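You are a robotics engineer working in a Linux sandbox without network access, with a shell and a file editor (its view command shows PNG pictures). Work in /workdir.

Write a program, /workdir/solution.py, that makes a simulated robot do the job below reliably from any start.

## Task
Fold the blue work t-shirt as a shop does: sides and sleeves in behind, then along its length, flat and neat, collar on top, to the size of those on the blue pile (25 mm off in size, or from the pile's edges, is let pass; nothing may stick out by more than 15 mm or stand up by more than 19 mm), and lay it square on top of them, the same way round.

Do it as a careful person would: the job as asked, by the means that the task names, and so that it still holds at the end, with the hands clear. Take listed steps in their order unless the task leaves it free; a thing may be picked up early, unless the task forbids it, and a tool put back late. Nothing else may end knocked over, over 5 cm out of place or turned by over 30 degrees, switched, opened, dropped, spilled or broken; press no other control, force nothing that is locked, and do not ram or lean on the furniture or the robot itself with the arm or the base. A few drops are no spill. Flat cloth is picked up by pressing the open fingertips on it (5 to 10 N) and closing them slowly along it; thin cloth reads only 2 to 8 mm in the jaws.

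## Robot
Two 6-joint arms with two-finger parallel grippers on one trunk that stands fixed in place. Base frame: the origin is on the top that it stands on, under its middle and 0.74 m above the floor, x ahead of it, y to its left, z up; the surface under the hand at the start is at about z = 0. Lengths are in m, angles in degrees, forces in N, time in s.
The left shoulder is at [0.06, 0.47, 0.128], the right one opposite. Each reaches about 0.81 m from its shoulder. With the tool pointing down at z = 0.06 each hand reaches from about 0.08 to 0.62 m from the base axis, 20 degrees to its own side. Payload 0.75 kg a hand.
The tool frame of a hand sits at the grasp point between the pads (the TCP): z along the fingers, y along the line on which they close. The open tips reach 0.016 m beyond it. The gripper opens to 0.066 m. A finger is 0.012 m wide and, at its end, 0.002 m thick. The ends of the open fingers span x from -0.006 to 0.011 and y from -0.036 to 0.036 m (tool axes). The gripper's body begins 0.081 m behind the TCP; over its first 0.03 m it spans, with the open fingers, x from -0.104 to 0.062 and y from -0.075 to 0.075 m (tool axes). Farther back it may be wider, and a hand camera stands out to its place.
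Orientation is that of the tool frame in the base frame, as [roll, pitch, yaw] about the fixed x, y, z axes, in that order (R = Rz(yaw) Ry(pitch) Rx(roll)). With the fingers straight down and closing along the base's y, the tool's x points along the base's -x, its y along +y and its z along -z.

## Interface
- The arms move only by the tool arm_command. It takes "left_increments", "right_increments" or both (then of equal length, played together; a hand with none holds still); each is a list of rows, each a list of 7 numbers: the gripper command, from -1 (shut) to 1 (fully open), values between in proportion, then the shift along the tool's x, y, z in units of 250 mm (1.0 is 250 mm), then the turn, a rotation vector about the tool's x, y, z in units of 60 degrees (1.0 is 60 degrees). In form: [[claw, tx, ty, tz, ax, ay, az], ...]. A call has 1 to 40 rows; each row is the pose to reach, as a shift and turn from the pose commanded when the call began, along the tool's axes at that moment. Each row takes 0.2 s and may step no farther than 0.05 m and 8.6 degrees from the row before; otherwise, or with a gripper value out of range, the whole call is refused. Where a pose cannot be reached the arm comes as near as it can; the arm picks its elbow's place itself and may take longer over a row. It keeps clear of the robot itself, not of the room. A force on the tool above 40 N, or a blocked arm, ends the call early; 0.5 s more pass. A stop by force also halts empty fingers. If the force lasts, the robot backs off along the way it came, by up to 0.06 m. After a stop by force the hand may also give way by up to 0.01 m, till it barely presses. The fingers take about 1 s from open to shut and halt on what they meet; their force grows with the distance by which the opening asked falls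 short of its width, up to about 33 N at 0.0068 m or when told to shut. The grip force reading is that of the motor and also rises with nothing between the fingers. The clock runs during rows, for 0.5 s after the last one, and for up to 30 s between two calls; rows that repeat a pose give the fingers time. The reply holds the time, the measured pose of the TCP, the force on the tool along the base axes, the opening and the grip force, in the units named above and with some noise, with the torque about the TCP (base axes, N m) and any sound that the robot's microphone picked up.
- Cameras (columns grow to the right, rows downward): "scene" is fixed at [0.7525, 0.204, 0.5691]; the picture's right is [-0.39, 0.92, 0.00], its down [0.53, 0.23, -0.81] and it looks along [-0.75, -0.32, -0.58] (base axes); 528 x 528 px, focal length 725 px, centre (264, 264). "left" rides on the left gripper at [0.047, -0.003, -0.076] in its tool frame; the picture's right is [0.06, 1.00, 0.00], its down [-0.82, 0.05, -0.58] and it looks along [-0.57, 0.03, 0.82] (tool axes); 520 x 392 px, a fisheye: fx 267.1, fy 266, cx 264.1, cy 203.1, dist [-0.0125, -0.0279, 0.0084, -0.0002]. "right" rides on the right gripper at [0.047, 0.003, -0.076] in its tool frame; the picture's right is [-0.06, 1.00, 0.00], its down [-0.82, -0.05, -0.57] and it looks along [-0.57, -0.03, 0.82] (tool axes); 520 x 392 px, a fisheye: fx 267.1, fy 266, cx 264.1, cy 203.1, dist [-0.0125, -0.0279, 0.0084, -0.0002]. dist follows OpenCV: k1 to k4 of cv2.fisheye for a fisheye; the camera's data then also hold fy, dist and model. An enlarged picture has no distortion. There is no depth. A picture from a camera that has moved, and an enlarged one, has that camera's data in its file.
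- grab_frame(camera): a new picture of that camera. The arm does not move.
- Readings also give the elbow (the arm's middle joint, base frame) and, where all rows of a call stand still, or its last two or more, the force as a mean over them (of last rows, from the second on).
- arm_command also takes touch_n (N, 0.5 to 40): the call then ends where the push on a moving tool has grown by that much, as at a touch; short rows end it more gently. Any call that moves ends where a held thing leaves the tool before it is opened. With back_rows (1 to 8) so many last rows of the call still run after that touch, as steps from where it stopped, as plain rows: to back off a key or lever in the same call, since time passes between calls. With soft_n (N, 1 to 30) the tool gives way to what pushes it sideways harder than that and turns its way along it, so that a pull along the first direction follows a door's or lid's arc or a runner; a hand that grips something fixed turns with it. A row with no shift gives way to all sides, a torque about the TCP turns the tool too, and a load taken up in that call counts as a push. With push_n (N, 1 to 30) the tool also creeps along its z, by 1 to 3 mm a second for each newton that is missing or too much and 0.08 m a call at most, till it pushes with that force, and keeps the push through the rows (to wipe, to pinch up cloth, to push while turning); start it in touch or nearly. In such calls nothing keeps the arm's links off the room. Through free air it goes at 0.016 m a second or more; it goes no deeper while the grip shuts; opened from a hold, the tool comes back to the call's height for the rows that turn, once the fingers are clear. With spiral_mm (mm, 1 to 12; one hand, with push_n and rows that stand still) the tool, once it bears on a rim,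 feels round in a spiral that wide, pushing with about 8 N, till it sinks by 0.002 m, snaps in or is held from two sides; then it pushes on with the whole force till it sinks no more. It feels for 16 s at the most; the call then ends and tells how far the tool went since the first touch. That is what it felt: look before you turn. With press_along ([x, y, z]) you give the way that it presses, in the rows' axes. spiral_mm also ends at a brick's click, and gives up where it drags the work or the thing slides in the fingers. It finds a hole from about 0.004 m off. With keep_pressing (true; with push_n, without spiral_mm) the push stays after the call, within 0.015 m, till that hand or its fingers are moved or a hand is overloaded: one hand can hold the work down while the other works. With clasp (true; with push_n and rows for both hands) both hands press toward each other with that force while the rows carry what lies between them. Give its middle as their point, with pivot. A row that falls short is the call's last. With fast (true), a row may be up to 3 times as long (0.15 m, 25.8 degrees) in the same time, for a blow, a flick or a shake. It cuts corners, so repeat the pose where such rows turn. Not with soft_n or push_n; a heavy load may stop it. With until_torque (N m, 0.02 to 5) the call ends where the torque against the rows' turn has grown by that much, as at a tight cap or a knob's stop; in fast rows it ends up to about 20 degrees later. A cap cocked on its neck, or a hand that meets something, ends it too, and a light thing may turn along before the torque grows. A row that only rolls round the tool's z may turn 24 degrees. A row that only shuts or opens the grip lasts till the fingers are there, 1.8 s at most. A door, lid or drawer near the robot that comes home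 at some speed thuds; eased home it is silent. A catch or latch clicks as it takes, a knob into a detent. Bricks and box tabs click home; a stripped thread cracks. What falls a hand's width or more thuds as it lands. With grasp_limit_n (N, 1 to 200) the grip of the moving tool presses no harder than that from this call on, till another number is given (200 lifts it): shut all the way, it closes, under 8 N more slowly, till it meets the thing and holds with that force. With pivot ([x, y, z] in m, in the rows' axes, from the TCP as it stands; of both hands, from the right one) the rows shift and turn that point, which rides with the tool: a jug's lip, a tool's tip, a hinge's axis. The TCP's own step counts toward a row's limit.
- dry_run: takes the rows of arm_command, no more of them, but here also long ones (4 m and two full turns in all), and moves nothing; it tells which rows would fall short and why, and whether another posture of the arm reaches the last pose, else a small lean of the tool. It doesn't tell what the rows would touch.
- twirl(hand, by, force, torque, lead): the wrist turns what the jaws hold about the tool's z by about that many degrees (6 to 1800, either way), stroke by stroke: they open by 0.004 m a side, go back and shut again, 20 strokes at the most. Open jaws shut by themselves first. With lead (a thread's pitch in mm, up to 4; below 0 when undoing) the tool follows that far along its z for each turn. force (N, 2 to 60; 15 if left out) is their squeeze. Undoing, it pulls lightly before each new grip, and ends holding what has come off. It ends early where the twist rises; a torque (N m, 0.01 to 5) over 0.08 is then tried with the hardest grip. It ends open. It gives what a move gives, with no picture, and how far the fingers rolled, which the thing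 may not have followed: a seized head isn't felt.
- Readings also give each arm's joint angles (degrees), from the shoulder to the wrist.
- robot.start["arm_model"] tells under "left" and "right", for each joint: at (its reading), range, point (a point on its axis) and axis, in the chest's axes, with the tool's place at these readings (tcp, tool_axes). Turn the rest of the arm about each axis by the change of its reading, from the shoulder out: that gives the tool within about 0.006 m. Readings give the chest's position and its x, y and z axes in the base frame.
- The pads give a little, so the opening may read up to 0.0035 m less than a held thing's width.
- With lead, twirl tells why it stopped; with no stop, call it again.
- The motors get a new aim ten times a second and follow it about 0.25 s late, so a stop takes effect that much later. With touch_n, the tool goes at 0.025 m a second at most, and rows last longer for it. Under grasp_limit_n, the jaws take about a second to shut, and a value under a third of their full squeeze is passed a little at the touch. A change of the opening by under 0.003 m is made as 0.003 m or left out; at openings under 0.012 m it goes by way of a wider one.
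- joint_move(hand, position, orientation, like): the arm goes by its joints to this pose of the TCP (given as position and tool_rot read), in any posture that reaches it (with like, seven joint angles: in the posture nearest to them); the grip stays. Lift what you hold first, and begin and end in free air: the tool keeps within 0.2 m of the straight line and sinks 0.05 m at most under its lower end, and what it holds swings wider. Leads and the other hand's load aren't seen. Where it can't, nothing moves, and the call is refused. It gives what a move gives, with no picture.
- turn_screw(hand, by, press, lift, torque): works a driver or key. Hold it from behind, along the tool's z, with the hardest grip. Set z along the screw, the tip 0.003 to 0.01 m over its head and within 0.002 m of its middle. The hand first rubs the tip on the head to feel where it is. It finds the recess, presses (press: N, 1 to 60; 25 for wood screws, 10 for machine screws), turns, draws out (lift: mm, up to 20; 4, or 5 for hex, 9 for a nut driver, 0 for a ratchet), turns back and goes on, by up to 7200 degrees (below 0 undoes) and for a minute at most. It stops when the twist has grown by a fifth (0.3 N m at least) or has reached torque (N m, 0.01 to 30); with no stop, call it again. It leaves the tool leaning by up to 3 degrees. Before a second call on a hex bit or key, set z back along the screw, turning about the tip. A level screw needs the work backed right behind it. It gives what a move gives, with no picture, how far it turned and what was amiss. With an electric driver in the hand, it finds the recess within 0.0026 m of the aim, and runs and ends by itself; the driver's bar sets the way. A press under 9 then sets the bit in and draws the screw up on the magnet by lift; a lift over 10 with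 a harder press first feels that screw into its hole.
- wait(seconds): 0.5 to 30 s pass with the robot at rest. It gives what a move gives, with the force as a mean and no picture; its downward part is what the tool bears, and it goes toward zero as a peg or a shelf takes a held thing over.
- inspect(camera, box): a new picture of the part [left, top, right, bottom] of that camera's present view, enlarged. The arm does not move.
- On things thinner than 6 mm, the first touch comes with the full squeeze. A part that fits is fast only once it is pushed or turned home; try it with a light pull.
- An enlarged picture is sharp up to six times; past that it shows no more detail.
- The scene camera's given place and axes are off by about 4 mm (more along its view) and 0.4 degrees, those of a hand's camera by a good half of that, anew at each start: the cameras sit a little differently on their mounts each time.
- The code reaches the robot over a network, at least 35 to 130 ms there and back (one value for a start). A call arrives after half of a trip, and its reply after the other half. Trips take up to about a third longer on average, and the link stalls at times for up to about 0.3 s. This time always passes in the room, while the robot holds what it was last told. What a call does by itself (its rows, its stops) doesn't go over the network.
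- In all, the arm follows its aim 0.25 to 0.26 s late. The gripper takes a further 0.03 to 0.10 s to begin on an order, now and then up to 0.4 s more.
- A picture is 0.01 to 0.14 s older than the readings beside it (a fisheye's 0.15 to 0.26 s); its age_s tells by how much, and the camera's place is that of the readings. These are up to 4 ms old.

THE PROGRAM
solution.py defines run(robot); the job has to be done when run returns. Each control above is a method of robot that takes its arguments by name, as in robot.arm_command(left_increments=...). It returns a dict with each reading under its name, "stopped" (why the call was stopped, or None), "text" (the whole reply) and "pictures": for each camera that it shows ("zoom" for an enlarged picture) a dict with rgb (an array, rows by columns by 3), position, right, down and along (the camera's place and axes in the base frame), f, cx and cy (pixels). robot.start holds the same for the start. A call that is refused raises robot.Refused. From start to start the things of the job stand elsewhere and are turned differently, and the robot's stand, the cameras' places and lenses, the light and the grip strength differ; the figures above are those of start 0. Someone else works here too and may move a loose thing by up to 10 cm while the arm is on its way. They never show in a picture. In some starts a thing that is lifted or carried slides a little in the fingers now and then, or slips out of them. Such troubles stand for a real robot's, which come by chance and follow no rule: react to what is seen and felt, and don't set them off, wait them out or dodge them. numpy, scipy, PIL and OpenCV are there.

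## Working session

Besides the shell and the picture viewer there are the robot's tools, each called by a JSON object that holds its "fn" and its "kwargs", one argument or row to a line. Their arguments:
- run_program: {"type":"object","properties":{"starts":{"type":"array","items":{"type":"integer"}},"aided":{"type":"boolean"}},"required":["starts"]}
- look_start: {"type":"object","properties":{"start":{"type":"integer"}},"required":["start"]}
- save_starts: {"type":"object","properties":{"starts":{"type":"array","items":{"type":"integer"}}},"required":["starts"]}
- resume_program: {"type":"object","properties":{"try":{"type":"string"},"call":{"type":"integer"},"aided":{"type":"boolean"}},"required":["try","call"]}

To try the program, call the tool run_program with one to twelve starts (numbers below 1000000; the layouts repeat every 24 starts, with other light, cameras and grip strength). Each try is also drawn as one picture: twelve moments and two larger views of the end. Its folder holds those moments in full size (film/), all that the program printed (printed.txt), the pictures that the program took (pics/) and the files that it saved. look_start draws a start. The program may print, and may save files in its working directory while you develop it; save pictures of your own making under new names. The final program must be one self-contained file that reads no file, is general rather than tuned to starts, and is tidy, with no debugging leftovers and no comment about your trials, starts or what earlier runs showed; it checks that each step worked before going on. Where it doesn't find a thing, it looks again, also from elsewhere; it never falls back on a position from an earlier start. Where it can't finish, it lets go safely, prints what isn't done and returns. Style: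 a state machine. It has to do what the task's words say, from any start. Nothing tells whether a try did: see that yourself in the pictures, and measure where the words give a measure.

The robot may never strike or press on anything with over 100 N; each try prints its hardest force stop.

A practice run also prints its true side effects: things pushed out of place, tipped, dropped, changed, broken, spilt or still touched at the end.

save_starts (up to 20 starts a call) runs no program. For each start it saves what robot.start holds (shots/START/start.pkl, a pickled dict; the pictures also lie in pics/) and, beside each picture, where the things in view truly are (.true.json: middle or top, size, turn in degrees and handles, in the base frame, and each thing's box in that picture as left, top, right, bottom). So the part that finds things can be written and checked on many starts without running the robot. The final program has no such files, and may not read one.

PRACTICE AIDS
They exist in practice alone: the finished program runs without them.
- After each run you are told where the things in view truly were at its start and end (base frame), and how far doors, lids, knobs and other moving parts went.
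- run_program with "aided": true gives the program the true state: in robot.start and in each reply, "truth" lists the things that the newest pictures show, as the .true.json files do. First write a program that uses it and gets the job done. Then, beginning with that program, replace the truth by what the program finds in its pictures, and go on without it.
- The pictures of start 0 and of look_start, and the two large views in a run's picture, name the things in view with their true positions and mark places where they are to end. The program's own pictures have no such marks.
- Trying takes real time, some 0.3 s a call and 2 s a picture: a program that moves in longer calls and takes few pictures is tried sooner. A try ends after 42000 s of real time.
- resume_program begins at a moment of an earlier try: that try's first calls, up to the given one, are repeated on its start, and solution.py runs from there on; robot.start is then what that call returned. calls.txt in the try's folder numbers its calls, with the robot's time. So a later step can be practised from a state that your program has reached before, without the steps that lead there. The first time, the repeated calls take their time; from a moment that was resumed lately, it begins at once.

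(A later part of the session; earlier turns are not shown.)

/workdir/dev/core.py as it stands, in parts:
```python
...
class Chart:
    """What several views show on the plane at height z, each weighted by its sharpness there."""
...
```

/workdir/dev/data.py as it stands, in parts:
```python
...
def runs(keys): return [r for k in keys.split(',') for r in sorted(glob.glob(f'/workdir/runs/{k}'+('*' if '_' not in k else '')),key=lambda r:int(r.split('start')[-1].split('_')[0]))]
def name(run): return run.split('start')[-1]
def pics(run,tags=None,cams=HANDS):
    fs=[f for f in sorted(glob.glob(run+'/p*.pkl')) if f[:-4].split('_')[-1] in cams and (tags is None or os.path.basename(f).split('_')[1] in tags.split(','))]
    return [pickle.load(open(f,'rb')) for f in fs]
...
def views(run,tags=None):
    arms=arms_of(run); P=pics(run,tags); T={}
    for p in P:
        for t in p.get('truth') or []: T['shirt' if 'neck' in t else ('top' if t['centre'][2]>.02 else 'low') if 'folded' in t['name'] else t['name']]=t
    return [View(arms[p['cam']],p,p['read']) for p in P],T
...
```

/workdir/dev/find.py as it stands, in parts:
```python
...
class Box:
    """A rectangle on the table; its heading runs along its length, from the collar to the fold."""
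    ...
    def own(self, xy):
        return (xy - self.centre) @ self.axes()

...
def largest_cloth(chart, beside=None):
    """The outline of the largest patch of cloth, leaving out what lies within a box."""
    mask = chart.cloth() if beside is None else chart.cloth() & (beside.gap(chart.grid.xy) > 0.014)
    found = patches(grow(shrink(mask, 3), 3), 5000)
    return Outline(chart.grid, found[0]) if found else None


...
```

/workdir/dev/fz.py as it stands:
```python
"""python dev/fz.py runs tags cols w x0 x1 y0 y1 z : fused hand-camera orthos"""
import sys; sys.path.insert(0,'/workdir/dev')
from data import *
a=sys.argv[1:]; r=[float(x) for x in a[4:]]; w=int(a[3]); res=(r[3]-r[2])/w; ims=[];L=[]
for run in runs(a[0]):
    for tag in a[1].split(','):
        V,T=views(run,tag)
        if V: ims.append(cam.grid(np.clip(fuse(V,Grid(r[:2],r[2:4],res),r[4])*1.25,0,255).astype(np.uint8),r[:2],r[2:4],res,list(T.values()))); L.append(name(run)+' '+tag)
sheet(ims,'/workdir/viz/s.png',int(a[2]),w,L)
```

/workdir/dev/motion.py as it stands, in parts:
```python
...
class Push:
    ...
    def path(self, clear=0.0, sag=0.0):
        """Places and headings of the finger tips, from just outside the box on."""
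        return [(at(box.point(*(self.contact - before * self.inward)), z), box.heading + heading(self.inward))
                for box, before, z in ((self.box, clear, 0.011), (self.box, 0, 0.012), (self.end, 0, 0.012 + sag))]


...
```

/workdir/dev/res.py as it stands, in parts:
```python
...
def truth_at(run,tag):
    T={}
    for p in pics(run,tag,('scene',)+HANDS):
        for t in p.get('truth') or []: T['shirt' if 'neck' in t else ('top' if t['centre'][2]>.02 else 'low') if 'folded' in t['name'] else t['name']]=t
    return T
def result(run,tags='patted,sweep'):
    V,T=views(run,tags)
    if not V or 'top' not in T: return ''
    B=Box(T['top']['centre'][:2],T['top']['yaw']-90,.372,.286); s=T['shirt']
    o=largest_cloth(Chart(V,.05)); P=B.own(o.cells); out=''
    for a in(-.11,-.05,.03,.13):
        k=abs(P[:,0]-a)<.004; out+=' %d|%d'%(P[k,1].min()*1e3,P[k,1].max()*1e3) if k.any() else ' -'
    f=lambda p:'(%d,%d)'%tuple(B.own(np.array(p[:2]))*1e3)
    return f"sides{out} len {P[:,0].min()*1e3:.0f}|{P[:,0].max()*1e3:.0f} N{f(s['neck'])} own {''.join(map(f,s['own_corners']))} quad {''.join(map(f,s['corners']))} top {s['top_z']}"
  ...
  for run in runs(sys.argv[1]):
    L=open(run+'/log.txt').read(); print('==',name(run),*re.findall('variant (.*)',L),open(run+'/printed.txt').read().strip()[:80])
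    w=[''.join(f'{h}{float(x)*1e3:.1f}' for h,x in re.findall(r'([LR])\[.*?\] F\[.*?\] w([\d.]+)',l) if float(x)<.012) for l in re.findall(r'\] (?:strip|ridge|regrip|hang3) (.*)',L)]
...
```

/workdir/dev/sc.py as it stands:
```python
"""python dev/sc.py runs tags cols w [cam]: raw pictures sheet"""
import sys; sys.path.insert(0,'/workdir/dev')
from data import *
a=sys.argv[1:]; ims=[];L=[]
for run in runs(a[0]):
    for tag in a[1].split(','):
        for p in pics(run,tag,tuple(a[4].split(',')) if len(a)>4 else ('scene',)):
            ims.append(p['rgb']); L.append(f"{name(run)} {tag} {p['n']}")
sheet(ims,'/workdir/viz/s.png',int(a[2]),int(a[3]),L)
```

View /workdir/viz/s.png

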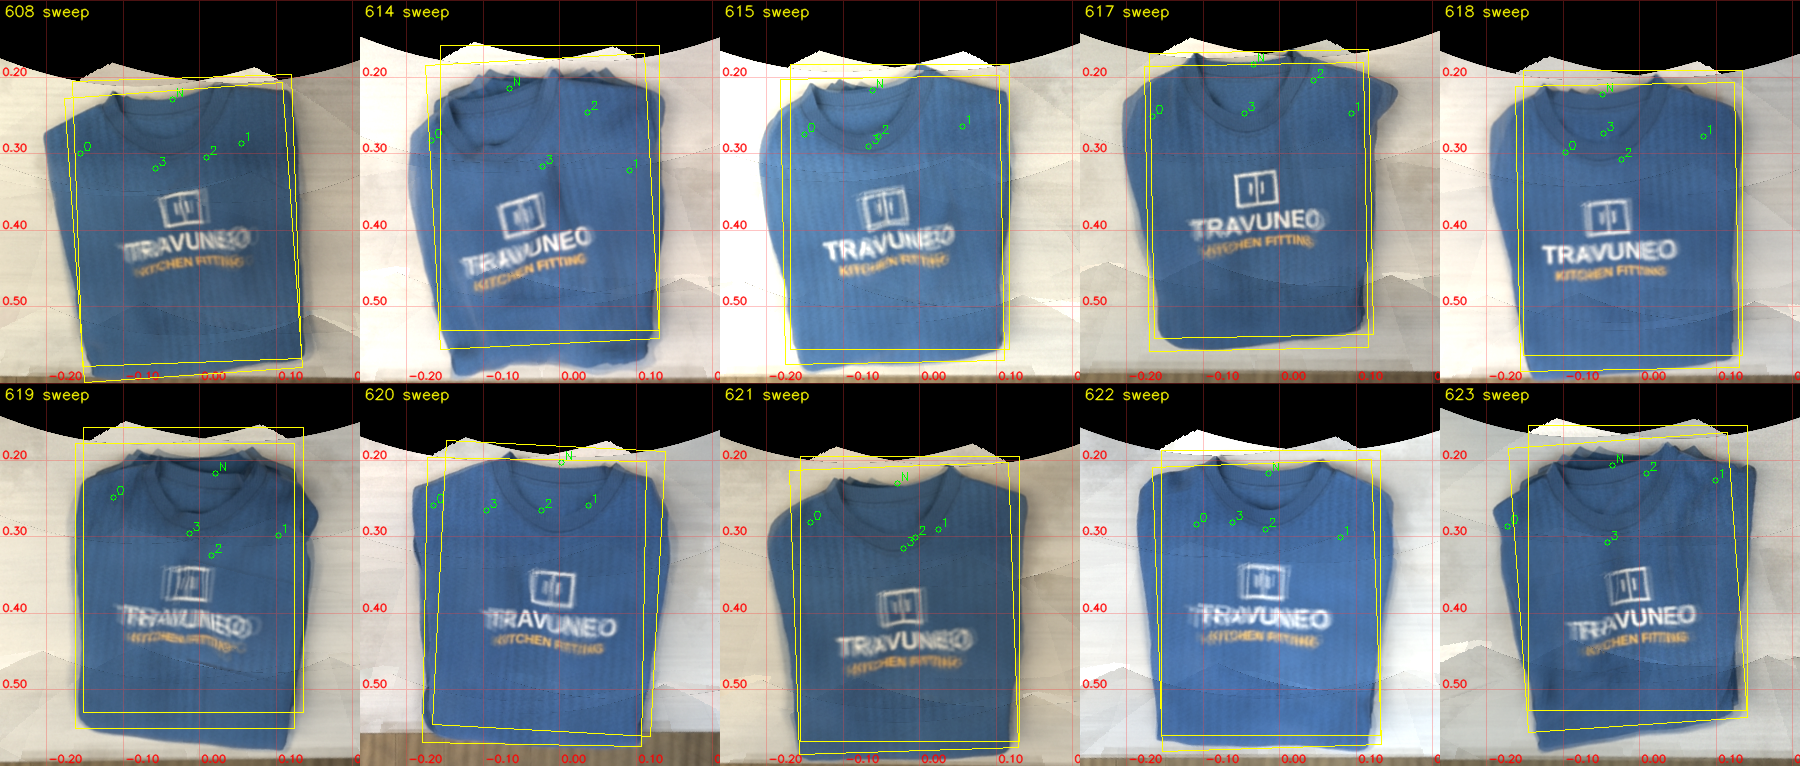

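```bash
cd /workdir
cat > dev/own.py <<'E'
import sys; sys.path.insert(0,'/workdir/dev')
from data import *
for run in runs(sys.argv[1]):
    print(name(run))
    for tag in sys.argv[2].split(','):
        for p in pics(run,tag,('scene',))[:1]:
            for t in p.get('truth') or []:
                if 'neck' in t: print('  %-10s'%tag,*['(%4d,%4d,%3d)'%tuple(np.array(q)*1e3) for q in t['own_corners']+[t['neck']]],'quad',*['(%4d,%4d,%3d)'%tuple(np.array(q)*1e3) for q in sorted(t['corners'],key=lambda q:(q[1]>-.05,q[0]))])
E
python dev/own.py 031 foldandlay,ridge,regrip,hang3; python dev/sc.py 031 hang3 6 300
```

```text
606
  foldandlay ( 399, 221,  2) ( 278, 192,  2) ( 360,-311,  1) ( 280,-307,  6) ( 347,-438,  2) quad ( 238,-447, 16) ( 477,-420, 14) ( 202, 205,  3) ( 477, 211,  9)
  ridge      ( 403, 193,  2) ( 278, 176,  2) ( 357,-279,  1) ( 271,-268,  7) ( 338,-397,  2) quad ( 226,-399, 18) ( 469,-383, 11) ( 202, 184, 10) ( 478, 185, 11)
  regrip     ( 403, 179,  2) ( 276, 167,  2) ( 358,-271,  1) ( 271,-259,  8) ( 339,-385,  2) quad ( 228,-387, 18) ( 469,-370, 11) ( 217, 184, 13) ( 475, 175, 13)
608
  foldandlay ( 422, 224,  2) ( 297, 189,  2) ( 355,-310,  7) ( 332,-302, 25) ( 353,-425,  2) quad ( 228,-430, 20) ( 480,-407, 20) ( 211, 208,  5) ( 472, 224, 10)
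  ridge      ( 417, 183,  2) ( 284, 147,  2) ( 341,-262,  7) ( 319,-252, 25) ( 330,-373,  2) quad ( 203,-367, 20) ( 459,-364, 22) ( 196, 155, 11) ( 455, 185, 13)
  regrip     ( 431, 163,  2) ( 289, 144,  2) ( 342,-261,  7) ( 320,-250, 26) ( 332,-371,  2) quad ( 204,-367, 21) ( 460,-361, 24) ( 207, 160, 14) ( 463, 163, 21)
  hang3      ( 199,-158,125) ( 191,  39,130) ( 201,  -6,142) ( 193, -67,142) ( 169, -36, 74) quad ( 131,-193,110) ( 234,-176,158) ( 129, 107, 89) ( 211, 102,142)
614
  foldandlay ( 426, 219,  2) ( 279, 198,  2) ( 334,-291,  5) ( 305,-305,  5) ( 342,-428,  2) quad ( 204,-415, 14) ( 473,-410, 10) ( 193, 203,  2) ( 468, 218, 13)
  ridge      ( 410, 162,  2) ( 266, 140,  3) ( 328,-217,  5) ( 296,-227,  5) ( 342,-346,  2) quad ( 202,-341, 15) ( 474,-326, 10) ( 185, 145, 20) ( 464, 163, 13)
  regrip     ( 410, 154,  2) ( 267, 136,  8) ( 328,-217,  5) ( 296,-227,  5) ( 342,-346,  2) quad ( 202,-341, 16) ( 474,-326, 10) ( 184, 139, 28) ( 466, 161, 31)
  hang3      ( 165,-161,140) ( 139,  75,171) ( 162,  18,140) ( 127, -45,183) ( 137, -73, 90) quad (  94,-192,144) ( 197,-170,168) (  82, 105,104) ( 194,  95,197)
615
  foldandlay ( 411, 218,  2) ( 301, 192,  1) ( 370,-309,  1) ( 294,-314,  8) ( 347,-435,  2) quad ( 191,-420, 10) ( 484,-413, 13) ( 207, 206,  9) ( 476, 214, 15)
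  ridge      ( 409, 164,  2) ( 291, 153,  1) ( 378,-269,  1) ( 293,-270,  8) ( 357,-386,  2) quad ( 200,-384, 13) ( 494,-357, 13) ( 202, 157,  9) ( 473, 161,  5)
  regrip     ( 408, 162,  2) ( 289, 148,  2) ( 378,-269,  1) ( 293,-270,  9) ( 357,-386,  2) quad ( 199,-383, 13) ( 493,-358, 12) ( 211, 157,  6) ( 468, 161, 11)
  hang3      ( 180,-144,116) ( 166,  40,116) ( 174, -57,131) ( 138, -70,146) ( 155, -57, 69) quad ( 118,-197,104) ( 199,-186,158) ( 133,  99, 90) ( 221,  67,172)
616
  foldandlay ( 423, 221,  5) ( 307, 188,  2) ( 361,-312,  1) ( 288,-309, 13) ( 348,-440,  2) quad ( 227,-435, 16) ( 487,-411,  8) ( 221, 208,  2) ( 479, 213,  4)
  ridge      ( 403, 180,  5) ( 289, 145,  2) ( 364,-267,  1) ( 286,-263, 13) ( 349,-391,  2) quad ( 226,-387,  9) ( 487,-361,  8) ( 191, 146,  9) ( 456, 183, 13)
  regrip     ( 407, 174,  5) ( 290, 145,  2) ( 364,-265,  1) ( 289,-262, 13) ( 357,-385,  2) quad ( 236,-387, 12) ( 494,-349, 10) ( 192, 147,  9) ( 461, 175, 13)
617
  foldandlay ( 397, 223,  4) ( 275, 204,  2) ( 354,-292,  1) ( 309,-316,  5) ( 357,-432,  2) quad ( 220,-409,  9) ( 497,-410,  7) ( 216, 214, 15) ( 482, 221, 12)
  ridge      ( 397, 191,  2) ( 262, 174,  2) ( 349,-252,  1) ( 304,-274,  6) ( 355,-382,  2) quad ( 214,-367, 10) ( 497,-362, 12) ( 201, 177,  9) ( 479, 192, 13)
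  regrip     ( 403, 179,  2) ( 261, 162,  2) ( 348,-252,  1) ( 304,-274,  6) ( 355,-382,  2) quad ( 214,-367, 10) ( 496,-362, 13) ( 204, 166, 13) ( 482, 178, 16)
  hang3      ( 168,-151,106) ( 167,  47,106) ( 151,  28, 86) ( 149, -56,115) ( 161, -34, 52) quad (  89,-178, 88) ( 204,-183,123) (  84, 126, 78) ( 206,  58,165)
618
  foldandlay ( 379, 217,  2) ( 232, 223,  2) ( 370,-279,  1) ( 292,-316,  6) ( 351,-420,  2) quad ( 193,-397,  4) ( 480,-414, 18) ( 203, 219, 15) ( 480, 217, 10)
  ridge      ( 393, 176,  2) ( 237, 193,  2) ( 369,-241,  1) ( 286,-272,  7) ( 345,-377,  2) quad ( 186,-350,  7) ( 480,-373,  7) ( 200, 184,  5) ( 489, 168, 22)
  regrip     ( 394, 171,  2) ( 238, 189,  2) ( 370,-230,  1) ( 287,-264,  7) ( 349,-366,  2) quad ( 190,-343, 11) ( 484,-359,  8) ( 201, 180,  6) ( 489, 165, 29)
  hang3      ( 194, -82,135) ( 190,  70,115) ( 176, -23,149) ( 211, -47,119) ( 171, -43, 63) quad ( 120,-170, 82) ( 221,-161,162) ( 138, 120, 97) ( 220,  91,124)
619
  foldandlay ( 406, 217,  4) ( 263, 194,  2) ( 344,-307,  1) ( 311,-315, 16) ( 347,-436,  2) quad ( 215,-426,  9) ( 482,-409,  9) ( 190, 196,  6) ( 480, 210,  3)
  ridge      ( 410, 172,  3) ( 260, 160,  2) ( 338,-261,  1) ( 303,-266, 14) ( 336,-385,  2) quad ( 205,-374,  9) ( 474,-365, 11) ( 194, 167, 14) ( 484, 158,  6)
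  regrip     ( 408, 170,  3) ( 257, 148,  2) ( 336,-257,  1) ( 300,-260, 14) ( 330,-379,  2) quad ( 201,-364,  9) ( 470,-362, 15) ( 197, 157, 24) ( 483, 157,  7)
  hang3      ( 152,-113,112) ( 165,  69,136) ( 149,   2,159) ( 153, -34,145) ( 111,  -4, 76) quad ( 101,-158,114) ( 183,-162,148) ( 119, 117,279) ( 199, 118,149)
620
  foldandlay ( 405, 216,  2) ( 301, 188,  2) ( 366,-327,  1) ( 294,-313,  9) ( 345,-441,  2) quad ( 213,-433,  3) ( 486,-414, 10) ( 202, 204,  2) ( 468, 216,  5)
  ridge      ( 401, 174,  2) ( 293, 154,  2) ( 362,-294,  1) ( 283,-271,  9) ( 326,-393,  2) quad ( 198,-383,  8) ( 478,-372,  2) ( 190, 158, 14) ( 461, 177, 10)
  regrip     ( 402, 173,  2) ( 293, 154,  2) ( 361,-293,  1) ( 282,-270,  9) ( 324,-392,  2) quad ( 196,-381,  9) ( 476,-371,  5) ( 191, 159, 14) ( 463, 174,  7)
  hang3      ( 176,-158,110) ( 183,  22,111) ( 160, -34,127) ( 166, -67,127) ( 162,  -5, 61) quad ( 116,-164, 92) ( 218,-175,126) ( 149, 144,106) ( 219, 100,124)
621
  foldandlay ( 406, 222, 13) ( 299, 191,  2) ( 358,-305,  1) ( 320,-311, 12) ( 345,-434,  2) quad ( 188,-412,  8) ( 485,-412,  7) ( 212, 216, 15) ( 477, 220,  7)
  ridge      ( 395, 186,  6) ( 281, 152,  2) ( 358,-259,  1) ( 321,-262, 11) ( 352,-379,  2) quad ( 185,-366,  2) ( 491,-353,  6) ( 194, 167,  3) ( 458, 186,  5)
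  regrip     ( 404, 174,  4) ( 282, 151,  2) ( 358,-253,  1) ( 322,-256, 11) ( 358,-367,  2) quad ( 187,-363,  6) ( 495,-339,  5) ( 193, 162, 12) ( 459, 177, 25)
  hang3      ( 182,-135,124) ( 190,  13,138) ( 167, -16,142) ( 163, -25,166) ( 156, -41, 77) quad ( 122,-177,113) ( 229,-172,151) ( 119, 118, 99) ( 191, 111,367)
622
  foldandlay ( 411, 213,  2) ( 269, 212,  1) ( 362,-286,  1) ( 317,-316,  6) ( 348,-427,  2) quad ( 196,-396, 10) ( 485,-415, 15) ( 212, 223, 12) ( 485, 212,  2)
  ridge      ( 409, 180,  2) ( 259, 180,  1) ( 359,-249,  1) ( 312,-276,  6) ( 344,-377,  2) quad ( 191,-354, 11) ( 483,-369, 15) ( 212, 186, 13) ( 484, 178,  9)
  regrip     ( 411, 169,  2) ( 262, 173,  2) ( 358,-244,  1) ( 312,-271,  5) ( 343,-372,  2) quad ( 190,-349, 11) ( 481,-365, 16) ( 196, 170,  9) ( 488, 166,  9)
  hang3      ( 187,-104,127) ( 180,  65,132) ( 170, -16,135) ( 175, -46,118) ( 166, -25, 58) quad ( 128,-176, 82) ( 208,-167,141) ( 147, 138, 87) ( 203, 128,145)
623
  foldandlay ( 406, 219,  2) ( 298, 201,  2) ( 361,-305,  1) ( 307,-313, 11) ( 345,-436,  2) quad ( 223,-433, 19) ( 474,-415, 19) ( 204, 197, 15) ( 476, 216, 14)
  ridge      ( 410, 153,  2) ( 281, 167,  2) ( 361,-250,  1) ( 306,-258, 11) ( 350,-377,  2) quad ( 223,-374, 20) ( 477,-350, 19) ( 205, 164, 14) ( 471, 164, 40)
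  regrip     ( 412, 151,  3) ( 281, 167,  2) ( 361,-249,  1) ( 304,-256,  8) ( 345,-371,  2) quad ( 204,-351, 10) ( 480,-343, 10) ( 205, 165, 15) ( 472, 162, 43)
  hang3      ( 164,-149,131) ( 157,  96,104) ( 149,  23,104) ( 138, -35,169) ( 142, -13, 78) quad ( 128,-161,410) ( 211,-164,157) (  85, 127,111) ( 184, 128,128)
```

View /workdir/viz/s.png

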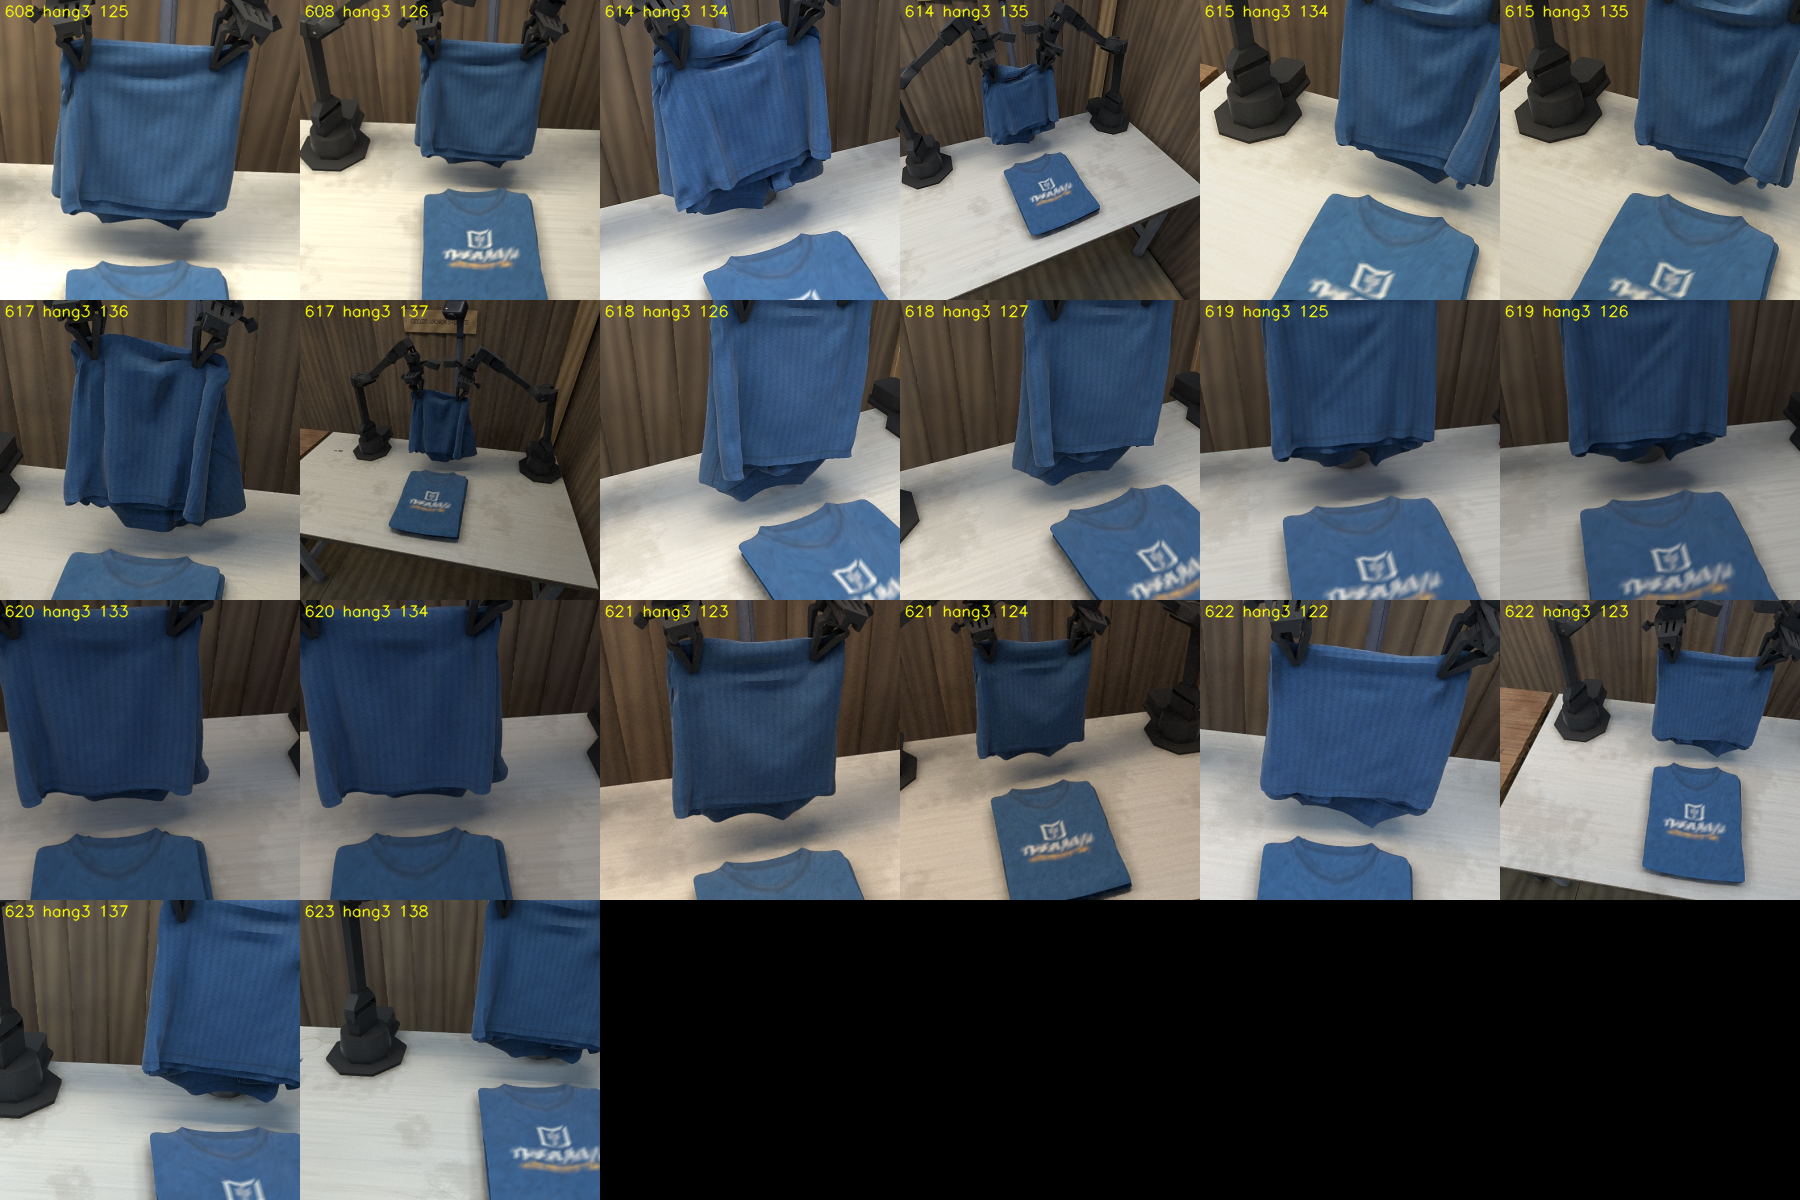

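```bash
cd /workdir && cat > dev/prof.py <<'E'
"""python dev/prof.py runs : half widths about the neck line, strip vs final (right|left)"""
import sys,re; sys.path.insert(0,'/workdir/dev')
from res import *
def cuts(P,S,c=0): 
    out=[]
    for a in S:
        k=abs(P[:,0]-a)<.004; out.append((c-P[k,1].min(),P[k,1].max()-c) if k.any() else (np.nan,np.nan))
    return np.array(out)*1e3
for run in runs(sys.argv[1]):
    V,T=views(run,'turn'); L=open(run+'/log.txt').read()
    if not V: continue
    s=truth_at(run,'foldandlay')['shirt'] if 0 else T['shirt']; o=largest_cloth(Chart(V,.006)); N=np.array(s['neck'][:2]); P=np.c_[o.cells[:,1]-N[1],N[0]-o.cells[:,0]]
    a=cuts(P,(.04,.08,.13,.2,.6)); oc=np.array(s['own_corners']); hs=(oc[0,0]-oc[1,0])*1e3
    line=f"{name(run)} {' '.join(re.findall('variant (.*)',L)):36s} strip "+' '.join('%3d|%3d'%tuple(x) for x in a)+' w '+' '.join('%3d'%x for x in a.sum(1))
    V,T=views(run,'patted,sweep')
    if V and 'top' in T:
        B=Box(T['top']['centre'][:2],T['top']['yaw']-90,.372,.286); s=T['shirt']; N=B.own(np.array(s['neck'][:2])); P=B.own(largest_cloth(Chart(V,.045)).cells)-N
        b=cuts(P,(.04,.08,.13,.2,.31)); oc=B.own(np.array(s['own_corners'])[:,:2])
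        line+=' final '+' '.join('%3.0f'%x for x in b.sum(1))+' d '+' '.join('%3.0f|%3.0f'%tuple(x) for x in (b-a)[:2])+' hem %+d top %d'%(((oc[1,1]-oc[0,1])*1e3-hs)/2,s['top_z']*1e3)
    print(line)
E
python dev/prof.py 026,027,031; python dev/fz.py 031 turn 3 600 .12 .6 -.5 .3 .005
```

```text
481 0.075 20                             strip 142|117 138|127 136|135 140|143 130|157 w 260 266 272 284 288 final 266 274 270 266 272 d  13| -6  22|-14 hem -42 top 88
482 0.055 0                              strip 182| 75 186| 75 186| 69 190|-106 190| 73 w 258 262 256  84 264 final 270 286 294 302 280 d  10|  3  11| 13 hem +19 top 76
483 0.055 20                             strip 138|123 138|131 132|135 134|139 126|135 w 262 270 268 274 262 final 280 296 300 290 276 d  12|  6  14| 12 hem -8 top 84
484 0.055 0                              strip 150|133 144|133 140|125 134|131 132|131 w 284 278 266 266 264 final 310 324 322 300 268 d  24|  2  32| 14 hem +43 top 78
487 0.075 35                             strip 151|128 143|130 131|130 131|132 143|130 w 280 274 262 264 274 final 252 276 272 268 264 d -25| -3 -11| 13 hem -9 top 89
489 0.055 20                             strip 156|129 150|133 128|137 120|137 126|133 w 286 284 266 258 260 final 284 290 290 280 276 d  -9|  8  -4| 10 hem -13 top 89
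490 0.055 35                             strip  14|279   2|281 -13|279 -33|259  12|225 w 294 284 266 226 238
491 0.055 35                             strip -15|293 -29|297 -39|299 -153|295 -17|145 w 278 268 260 142 128
492 0.075 0                              strip 149|118 153|122 145|126 145|130 141|144 w 268 276 272 276 286 final 302 302 298 294 272 d  19| 15  13| 13 hem -12 top 138
506 0.075 0                              strip 146|111 146|117 140|119 136|129 130|117 w 258 264 260 266 248 final 284 284 280 278 268 d  16| 11  17|  3 hem +4 top 83
507 0.075 20                             strip 141| 98 141|106 141|110 135|118 137|116 w 240 248 252 254 254 final 306 298 278 260 258 d  47| 19  49|  1 hem +50 top 95
515 0.075 35                             strip 126|145 124|145 120|141 118|143 130|145 w 272 270 262 262 276 final 262 276 260 256 260 d   8|-18  12| -6 hem -42 top 99
528 0.05 0.066 0.04 0.05 0.006 0.42 0.3  strip 135|148 133|142 127|138 125|144 125|142 w 284 276 266 270 268 final 329 327 318 296 270 d  17| 27  24| 27 hem +48 top 76
530 0.04 0.045 0.04 0.04 0.006 0.42 0.3  strip 146|145 144|139 134|125 134|127 146|131 w 292 284 260 262 278 final 320 348 348 318 280 d  15| 13  49| 15 hem +116 top 79
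531 0.025 0.045 0.04 0.04 0.006 0.4 0.32 strip 136|153 140|145 136|139 140|133 128|129 w 290 286 276 274 258
535 0.02 0.045 0.04 0.02 0.006 0.42 0.3  strip 132|151 134|151 130|149 128|145 142|125 w 284 286 280 274 268
539 0.04 0.066 0.04 0.04 0.003 0.42 0.3  strip 127|136 121|140 119|146 113|150 117|124 w 264 262 266 264 242 final 356 351 337 315 277 d 109|-17 109|-19 hem +86 top 82
541 0.035 0.035 0.1 0.035 0.006 0.42 0.3 strip 142|137 138|137 132|137 130|135 136|135 w 280 276 270 266 272 final 320 324 330 324 290 d -41| 82 -30| 78 hem +55 top 80
554 0.03 0.045 0.07 0.03 0.006 0.42 0.3  strip 145|116 141|116 135|120 135|124 141|128 w 262 258 256 260 270 final 358 360 340 322 288 d  26| 70  44| 58 hem +90 top 73
555 0.025 0.066 0.07 0.05 0.006 0.42 0.3 strip 132|147 126|135 120|137 122|143 132|149 w 280 262 258 266 282 final 316 328 330 330 268 d -43| 79 -29| 95 hem +52 top 76
563 0.05 0.045 0.07 0.05 0.009 0.4 0.32  strip 109|170 107|162 103|160 105|166 113|160 w 280 270 264 272 274 final 362 332 336 330 268 d -15| 97 -31| 93 hem +36 top 71
578 0.03 0.066 0.04 0.03 0.009 0.4 0.32  strip 145|144 143|140 137|136 141|134 147|140 w 290 284 274 276 288 final 326 342 338 320 288 d  36|  0  58| -0 hem +72 top 76
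579 0.04 0.045 0.07 0.04 0.009 0.42 0.3  strip 138|157 136|145 128|131 124|137 128|143 w 296 282 260 262 272 final 364 344 342 340 262 d   8| 61   7| 55 hem +75 top 72
587 0.02 0.045 0.07 0.04 0.006 0.42 0.3  strip 124|153 122|147 116|141 116|147 128|149 w 278 270 258 264 278 final 374 342 340 318 268 d  11| 85 -11| 83 hem +30 top 80
606 0.045 0.05 0 0.045 0.005 0.005       strip 133|126 127|128 125|128 129|134 131|134 w 260 256 254 264 266
608 0.045 0.09 0 0.045 0.005 0.02        strip 127|148 127|148 125|150 127|152 127|142 w 276 276 276 280 270 final 325 327 317 301 287 d  41|  8  42|  9 hem +42 top 76
614 0.045 0.13 0 0.045 0.007 0.035       strip 138|129 134|131 130|125 134|129 144|143 w 268 266 256 264 288 final 311 327 327 320 277 d -30| 72  -2| 62 hem +54 top 83
615 0.045 0.04 0.03 0.045 0.005 0.02     strip 133|152 131|146 127|138 119|140 129|136 w 286 278 266 260 266 final 310 324 324 300 274 d   3| 21  17| 29 hem +48 top 74
616 0.03 0.09 0 0.05 0.005 0.02          strip 134|143 132|149 124|149 128|147 116|129 w 278 282 274 276 246
617 0.03 0.04 0.03 0.05 0.005 0.02       strip 133|148 129|138 125|132 123|142 119|148 w 282 268 258 266 268 final 340 322 322 306 266 d  22| 36  38| 16 hem +69 top 76
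618 0.055 0.09 0 0.055 0.005 0.02        strip 133|158 127|154 121|150 119|142 127|148 w 292 282 272 262 276 final 314 326 320 296 276 d   2| 20  18| 26 hem +16 top 71
619 0.055 0.04 0.03 0.055 0.005 0.02     strip 141|150 139|148 133|142 127|146 133|156 w 292 288 276 274 290 final 308 310 304 294 278 d  38|-22  44|-22 hem +35 top 79
620 0.035 0.09 0 0.035 0.005 0.02        strip 143|144 139|132 133|132 129|138 129|140 w 288 272 266 268 270 final 322 332 330 314 290 d  51|-17  53|  7 hem +49 top 72
621 0.045 0.09 0 0.045 0.0 0.025         strip 141|158 135|148 131|136 129|134 137|132 w 300 284 268 264 270 final 328 332 318 302 280 d  20|  9  37| 11 hem +29 top 73
622 0.06 0.09 0 0.04 0.005 0.02          strip 136|157 134|153 136|143 136|141 130|147 w 294 288 280 278 278 final 332 334 326 304 282 d  36|  3  41|  5 hem +22 top 70
623 0.045 0.05 0.045 0.045 0.007 0.035   strip 133|140 137|136 135|136 131|140 133|142 w 274 274 272 272 276 final 339 331 323 297 269 d  20| 45  15| 42 hem +83 top 74
```

View /workdir/viz/s.png

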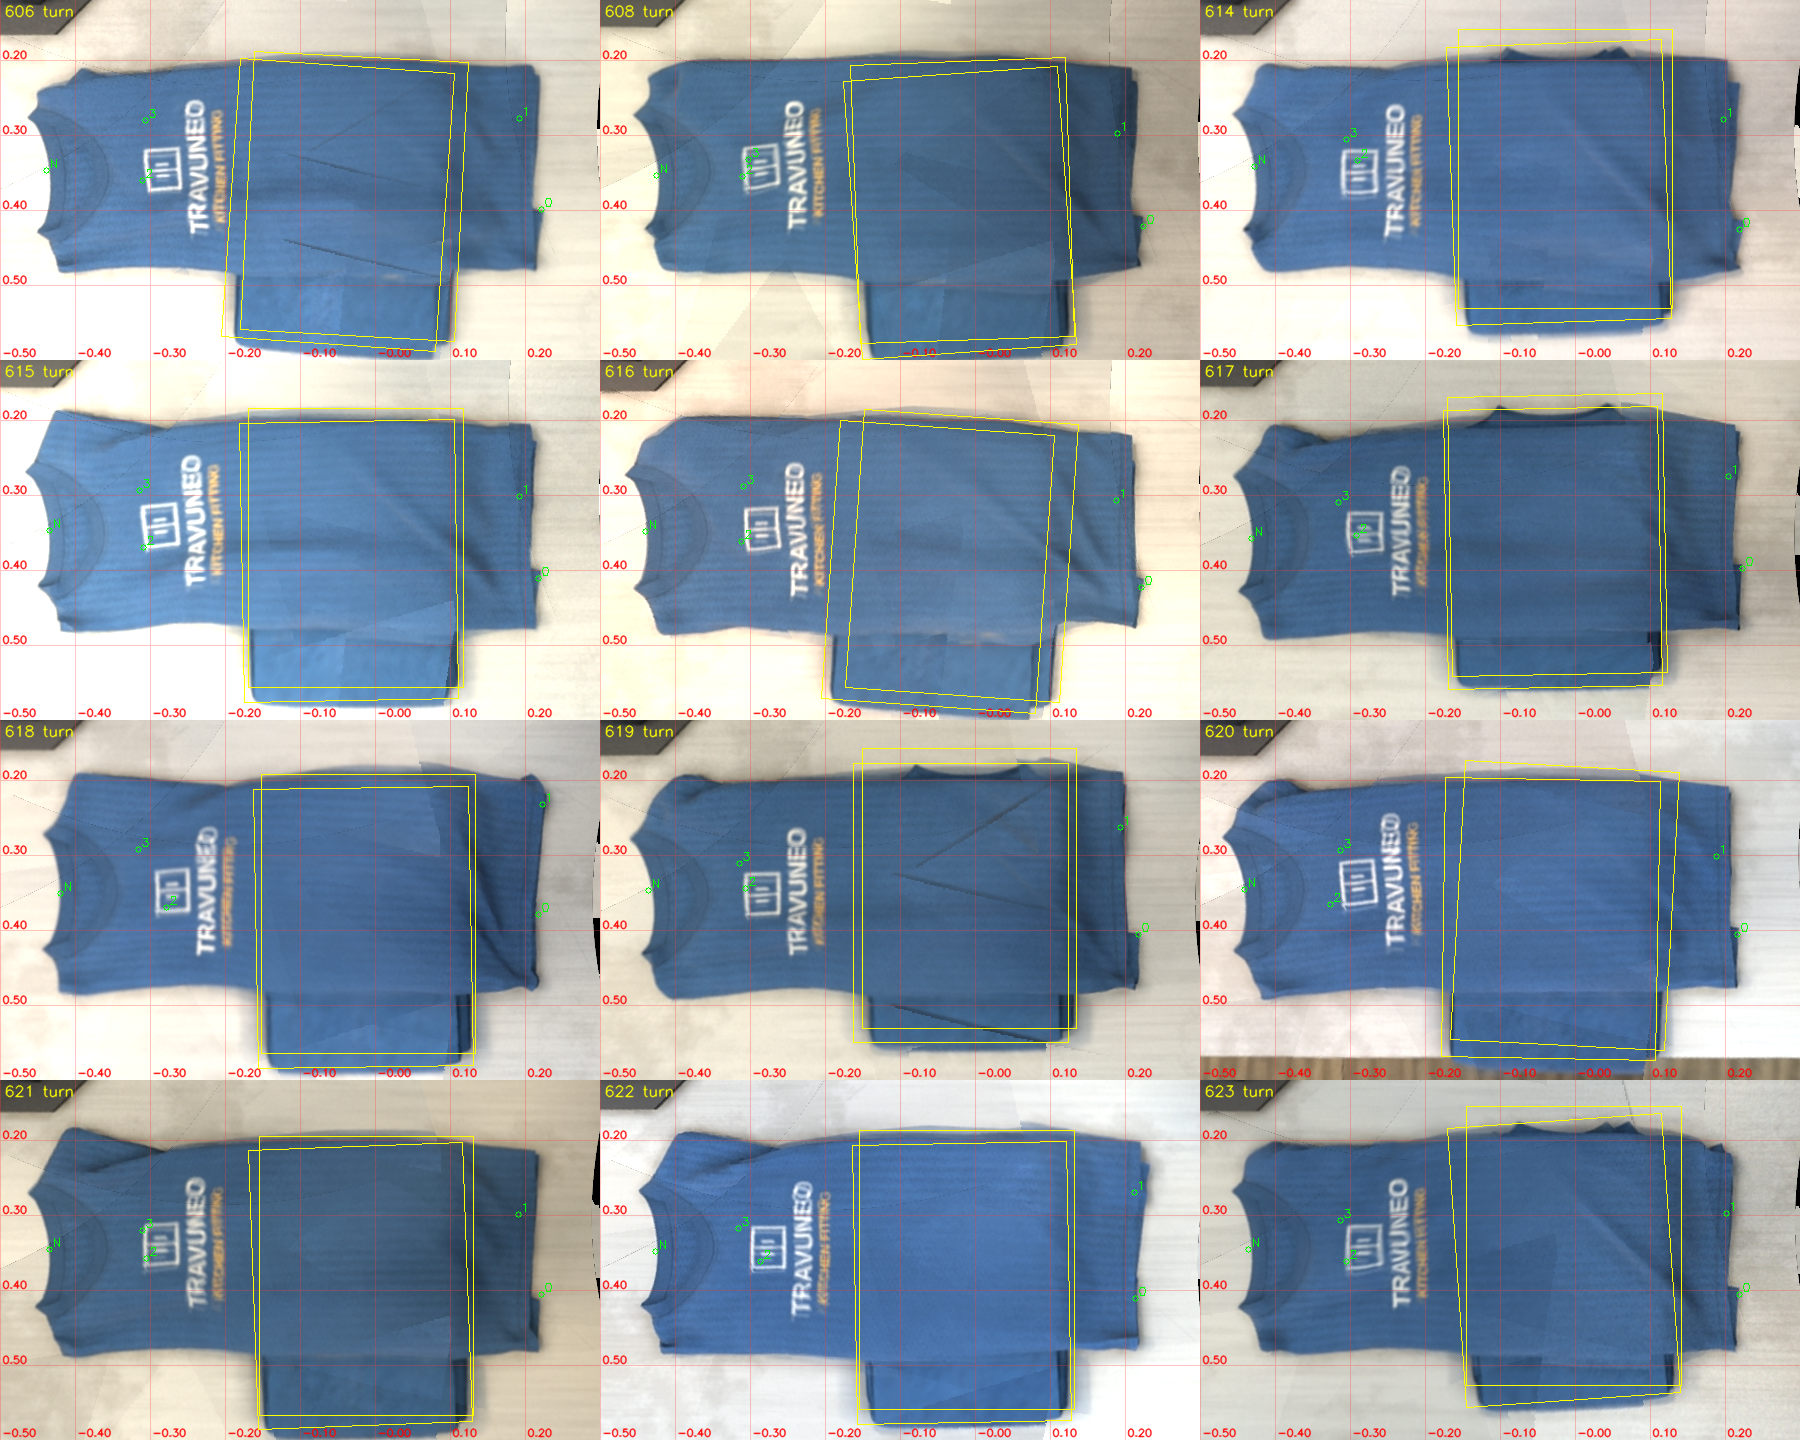

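```bash
cd /workdir && grep -n -i -B2 -A12 'twist' dev/old026/job.py | sed -n 1,110p; python dev/fz.py 026 sweep 5 360 .1 .6 -.26 .21 .05
```

```text
87-
88-    WORK_X, WORK_Y = (0.345, 0.37), -0.025
89:    INSET, TWIST = 0.055, 0
90-
91-    def __init__(self, robot):
92-        self.hands = Hands(robot)
93-        self.arm = self.hands.arm
94-        self.scout = Scout(self.hands)
95-        self.pile = self.home = None
96-        self.shoulder = self.corner = self.heap = self.flat = self.strip = None
97-
98-    def run(self):
99-        state, visits = self.survey, {}
100-        try:
101-            while state is not None:
--
236-            return self.fold_and_lay
237-        half = norm((self.hands.tip(LEFT) - self.hands.tip(RIGHT))[:2]) / 2 + 0.002
238:        twist = self.TWIST
239-
240:        def over_pile(before_fold, z, turn=0, twist=twist):
241-            return self.pair(self.pile.point(self.pile.length / 2 - before_fold, 0), half,
242:                             self.pile.heading + 90 + turn, PILE_HEIGHT + z, twist)
243-
244-        self.hands.carry(self.pair(middle, half, across, 0.15),
245:                         self.pair(middle + [-0.015, 0], half, across - 5, 0.27, twist / 2),
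246-                         over_pile(0.235, 0.32, 72), over_pile(0.26, 0.375, 58), over_pile(0.285, 0.39, 40),
247-                         over_pile(0.315, 0.39, 20), over_pile(0.34, 0.39), step=0.04, rest=2)
248-        note(self, "hang3")
249-        self.hands.carry(over_pile(0.357, 0.377), over_pile(0.352, 0.357), over_pile(0.19, 0.19),
250:                         over_pile(0.022, 0.02, twist=0), over_pile(0.017, 0.008, twist=0), step=0.03, rest=1)
251-        self.hands.grip(dict.fromkeys(HANDS, 0.02))
252:        self.hands.move(over_pile(-0.008, 0.05, twist=0), over_pile(0.0, 0.1, twist=0), step=0.03)
253-        note(self, "laid")
254-        return self.pat_down
255-
256-    def pat_down(self):
257-        """Presses the fold and the side edges flat."""
258-        end, side = self.pile.length / 2 - 0.018, self.pile.width / 2 - 0.022
259-        spots = [(end, side, -side / 3), (end, side / 3, -side)]
260-        spots += [(end - back, side, -side) for back in (0.08, 0.17, 0.26)]
261-        self.hands.pat([{hand: (tip[:2], axes) for hand, (tip, axes) in self.pair(
262-            self.pile.point(along, (left + right) / 2), (left - right) / 2, self.pile.heading + 90, 0.1).items()}
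263-            for along, left, right in spots], PILE_HEIGHT + 0.014)
264-        self.hands.move(self.pair(self.pile.centre, 0.18, 90, 0.25))
--
283-        return {LEFT: self.arm[LEFT].reaching(left), RIGHT: self.arm[RIGHT].reaching(right)}
284-
285:    def pair(self, middle, half, line, z, twist=0):
286-        """Both hands on a fold, leaning away from each other; for reach they roll about the fold and no other way."""
287-        rolls = [Rotation.from_rotvec(at(direction(line), 0) * roll, degrees=True).as_matrix()
288-                 for roll in sorted(range(-60, 61, 2), key=abs)]
289-        return {hand: self.arm[hand].first_in_reach(at(middle - half * direction(inward), z),
290:                                                    [roll @ tool(line - 180, tilt + twist, inward) for roll in rolls], 8)
291-                for hand, inward, tilt in ((LEFT, line - 180, 28), (RIGHT, line, 12))}
292-
293-    @staticmethod
294-    def resting_place(pile):
295-        return pile.point(-0.04, 0.01)
296-
297-    def escort(self, pile):
298-        """Where the right hand holds the shoulder, with some slack, while the hem corner rests on the pile."""
299-        corner = self.resting_place(pile)
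300-        y = np.clip(corner[1] - 0.48, -0.4, 0.09)
301-        rise = np.sqrt(max((SHOULDER_TO_CORNER - 0.07) ** 2 - (corner[1] - y) ** 2, 0.01))
302-        return {RIGHT: self.arm[RIGHT].reaching((0.35, y, PILE_HEIGHT + min(rise, 0.36)))}
```

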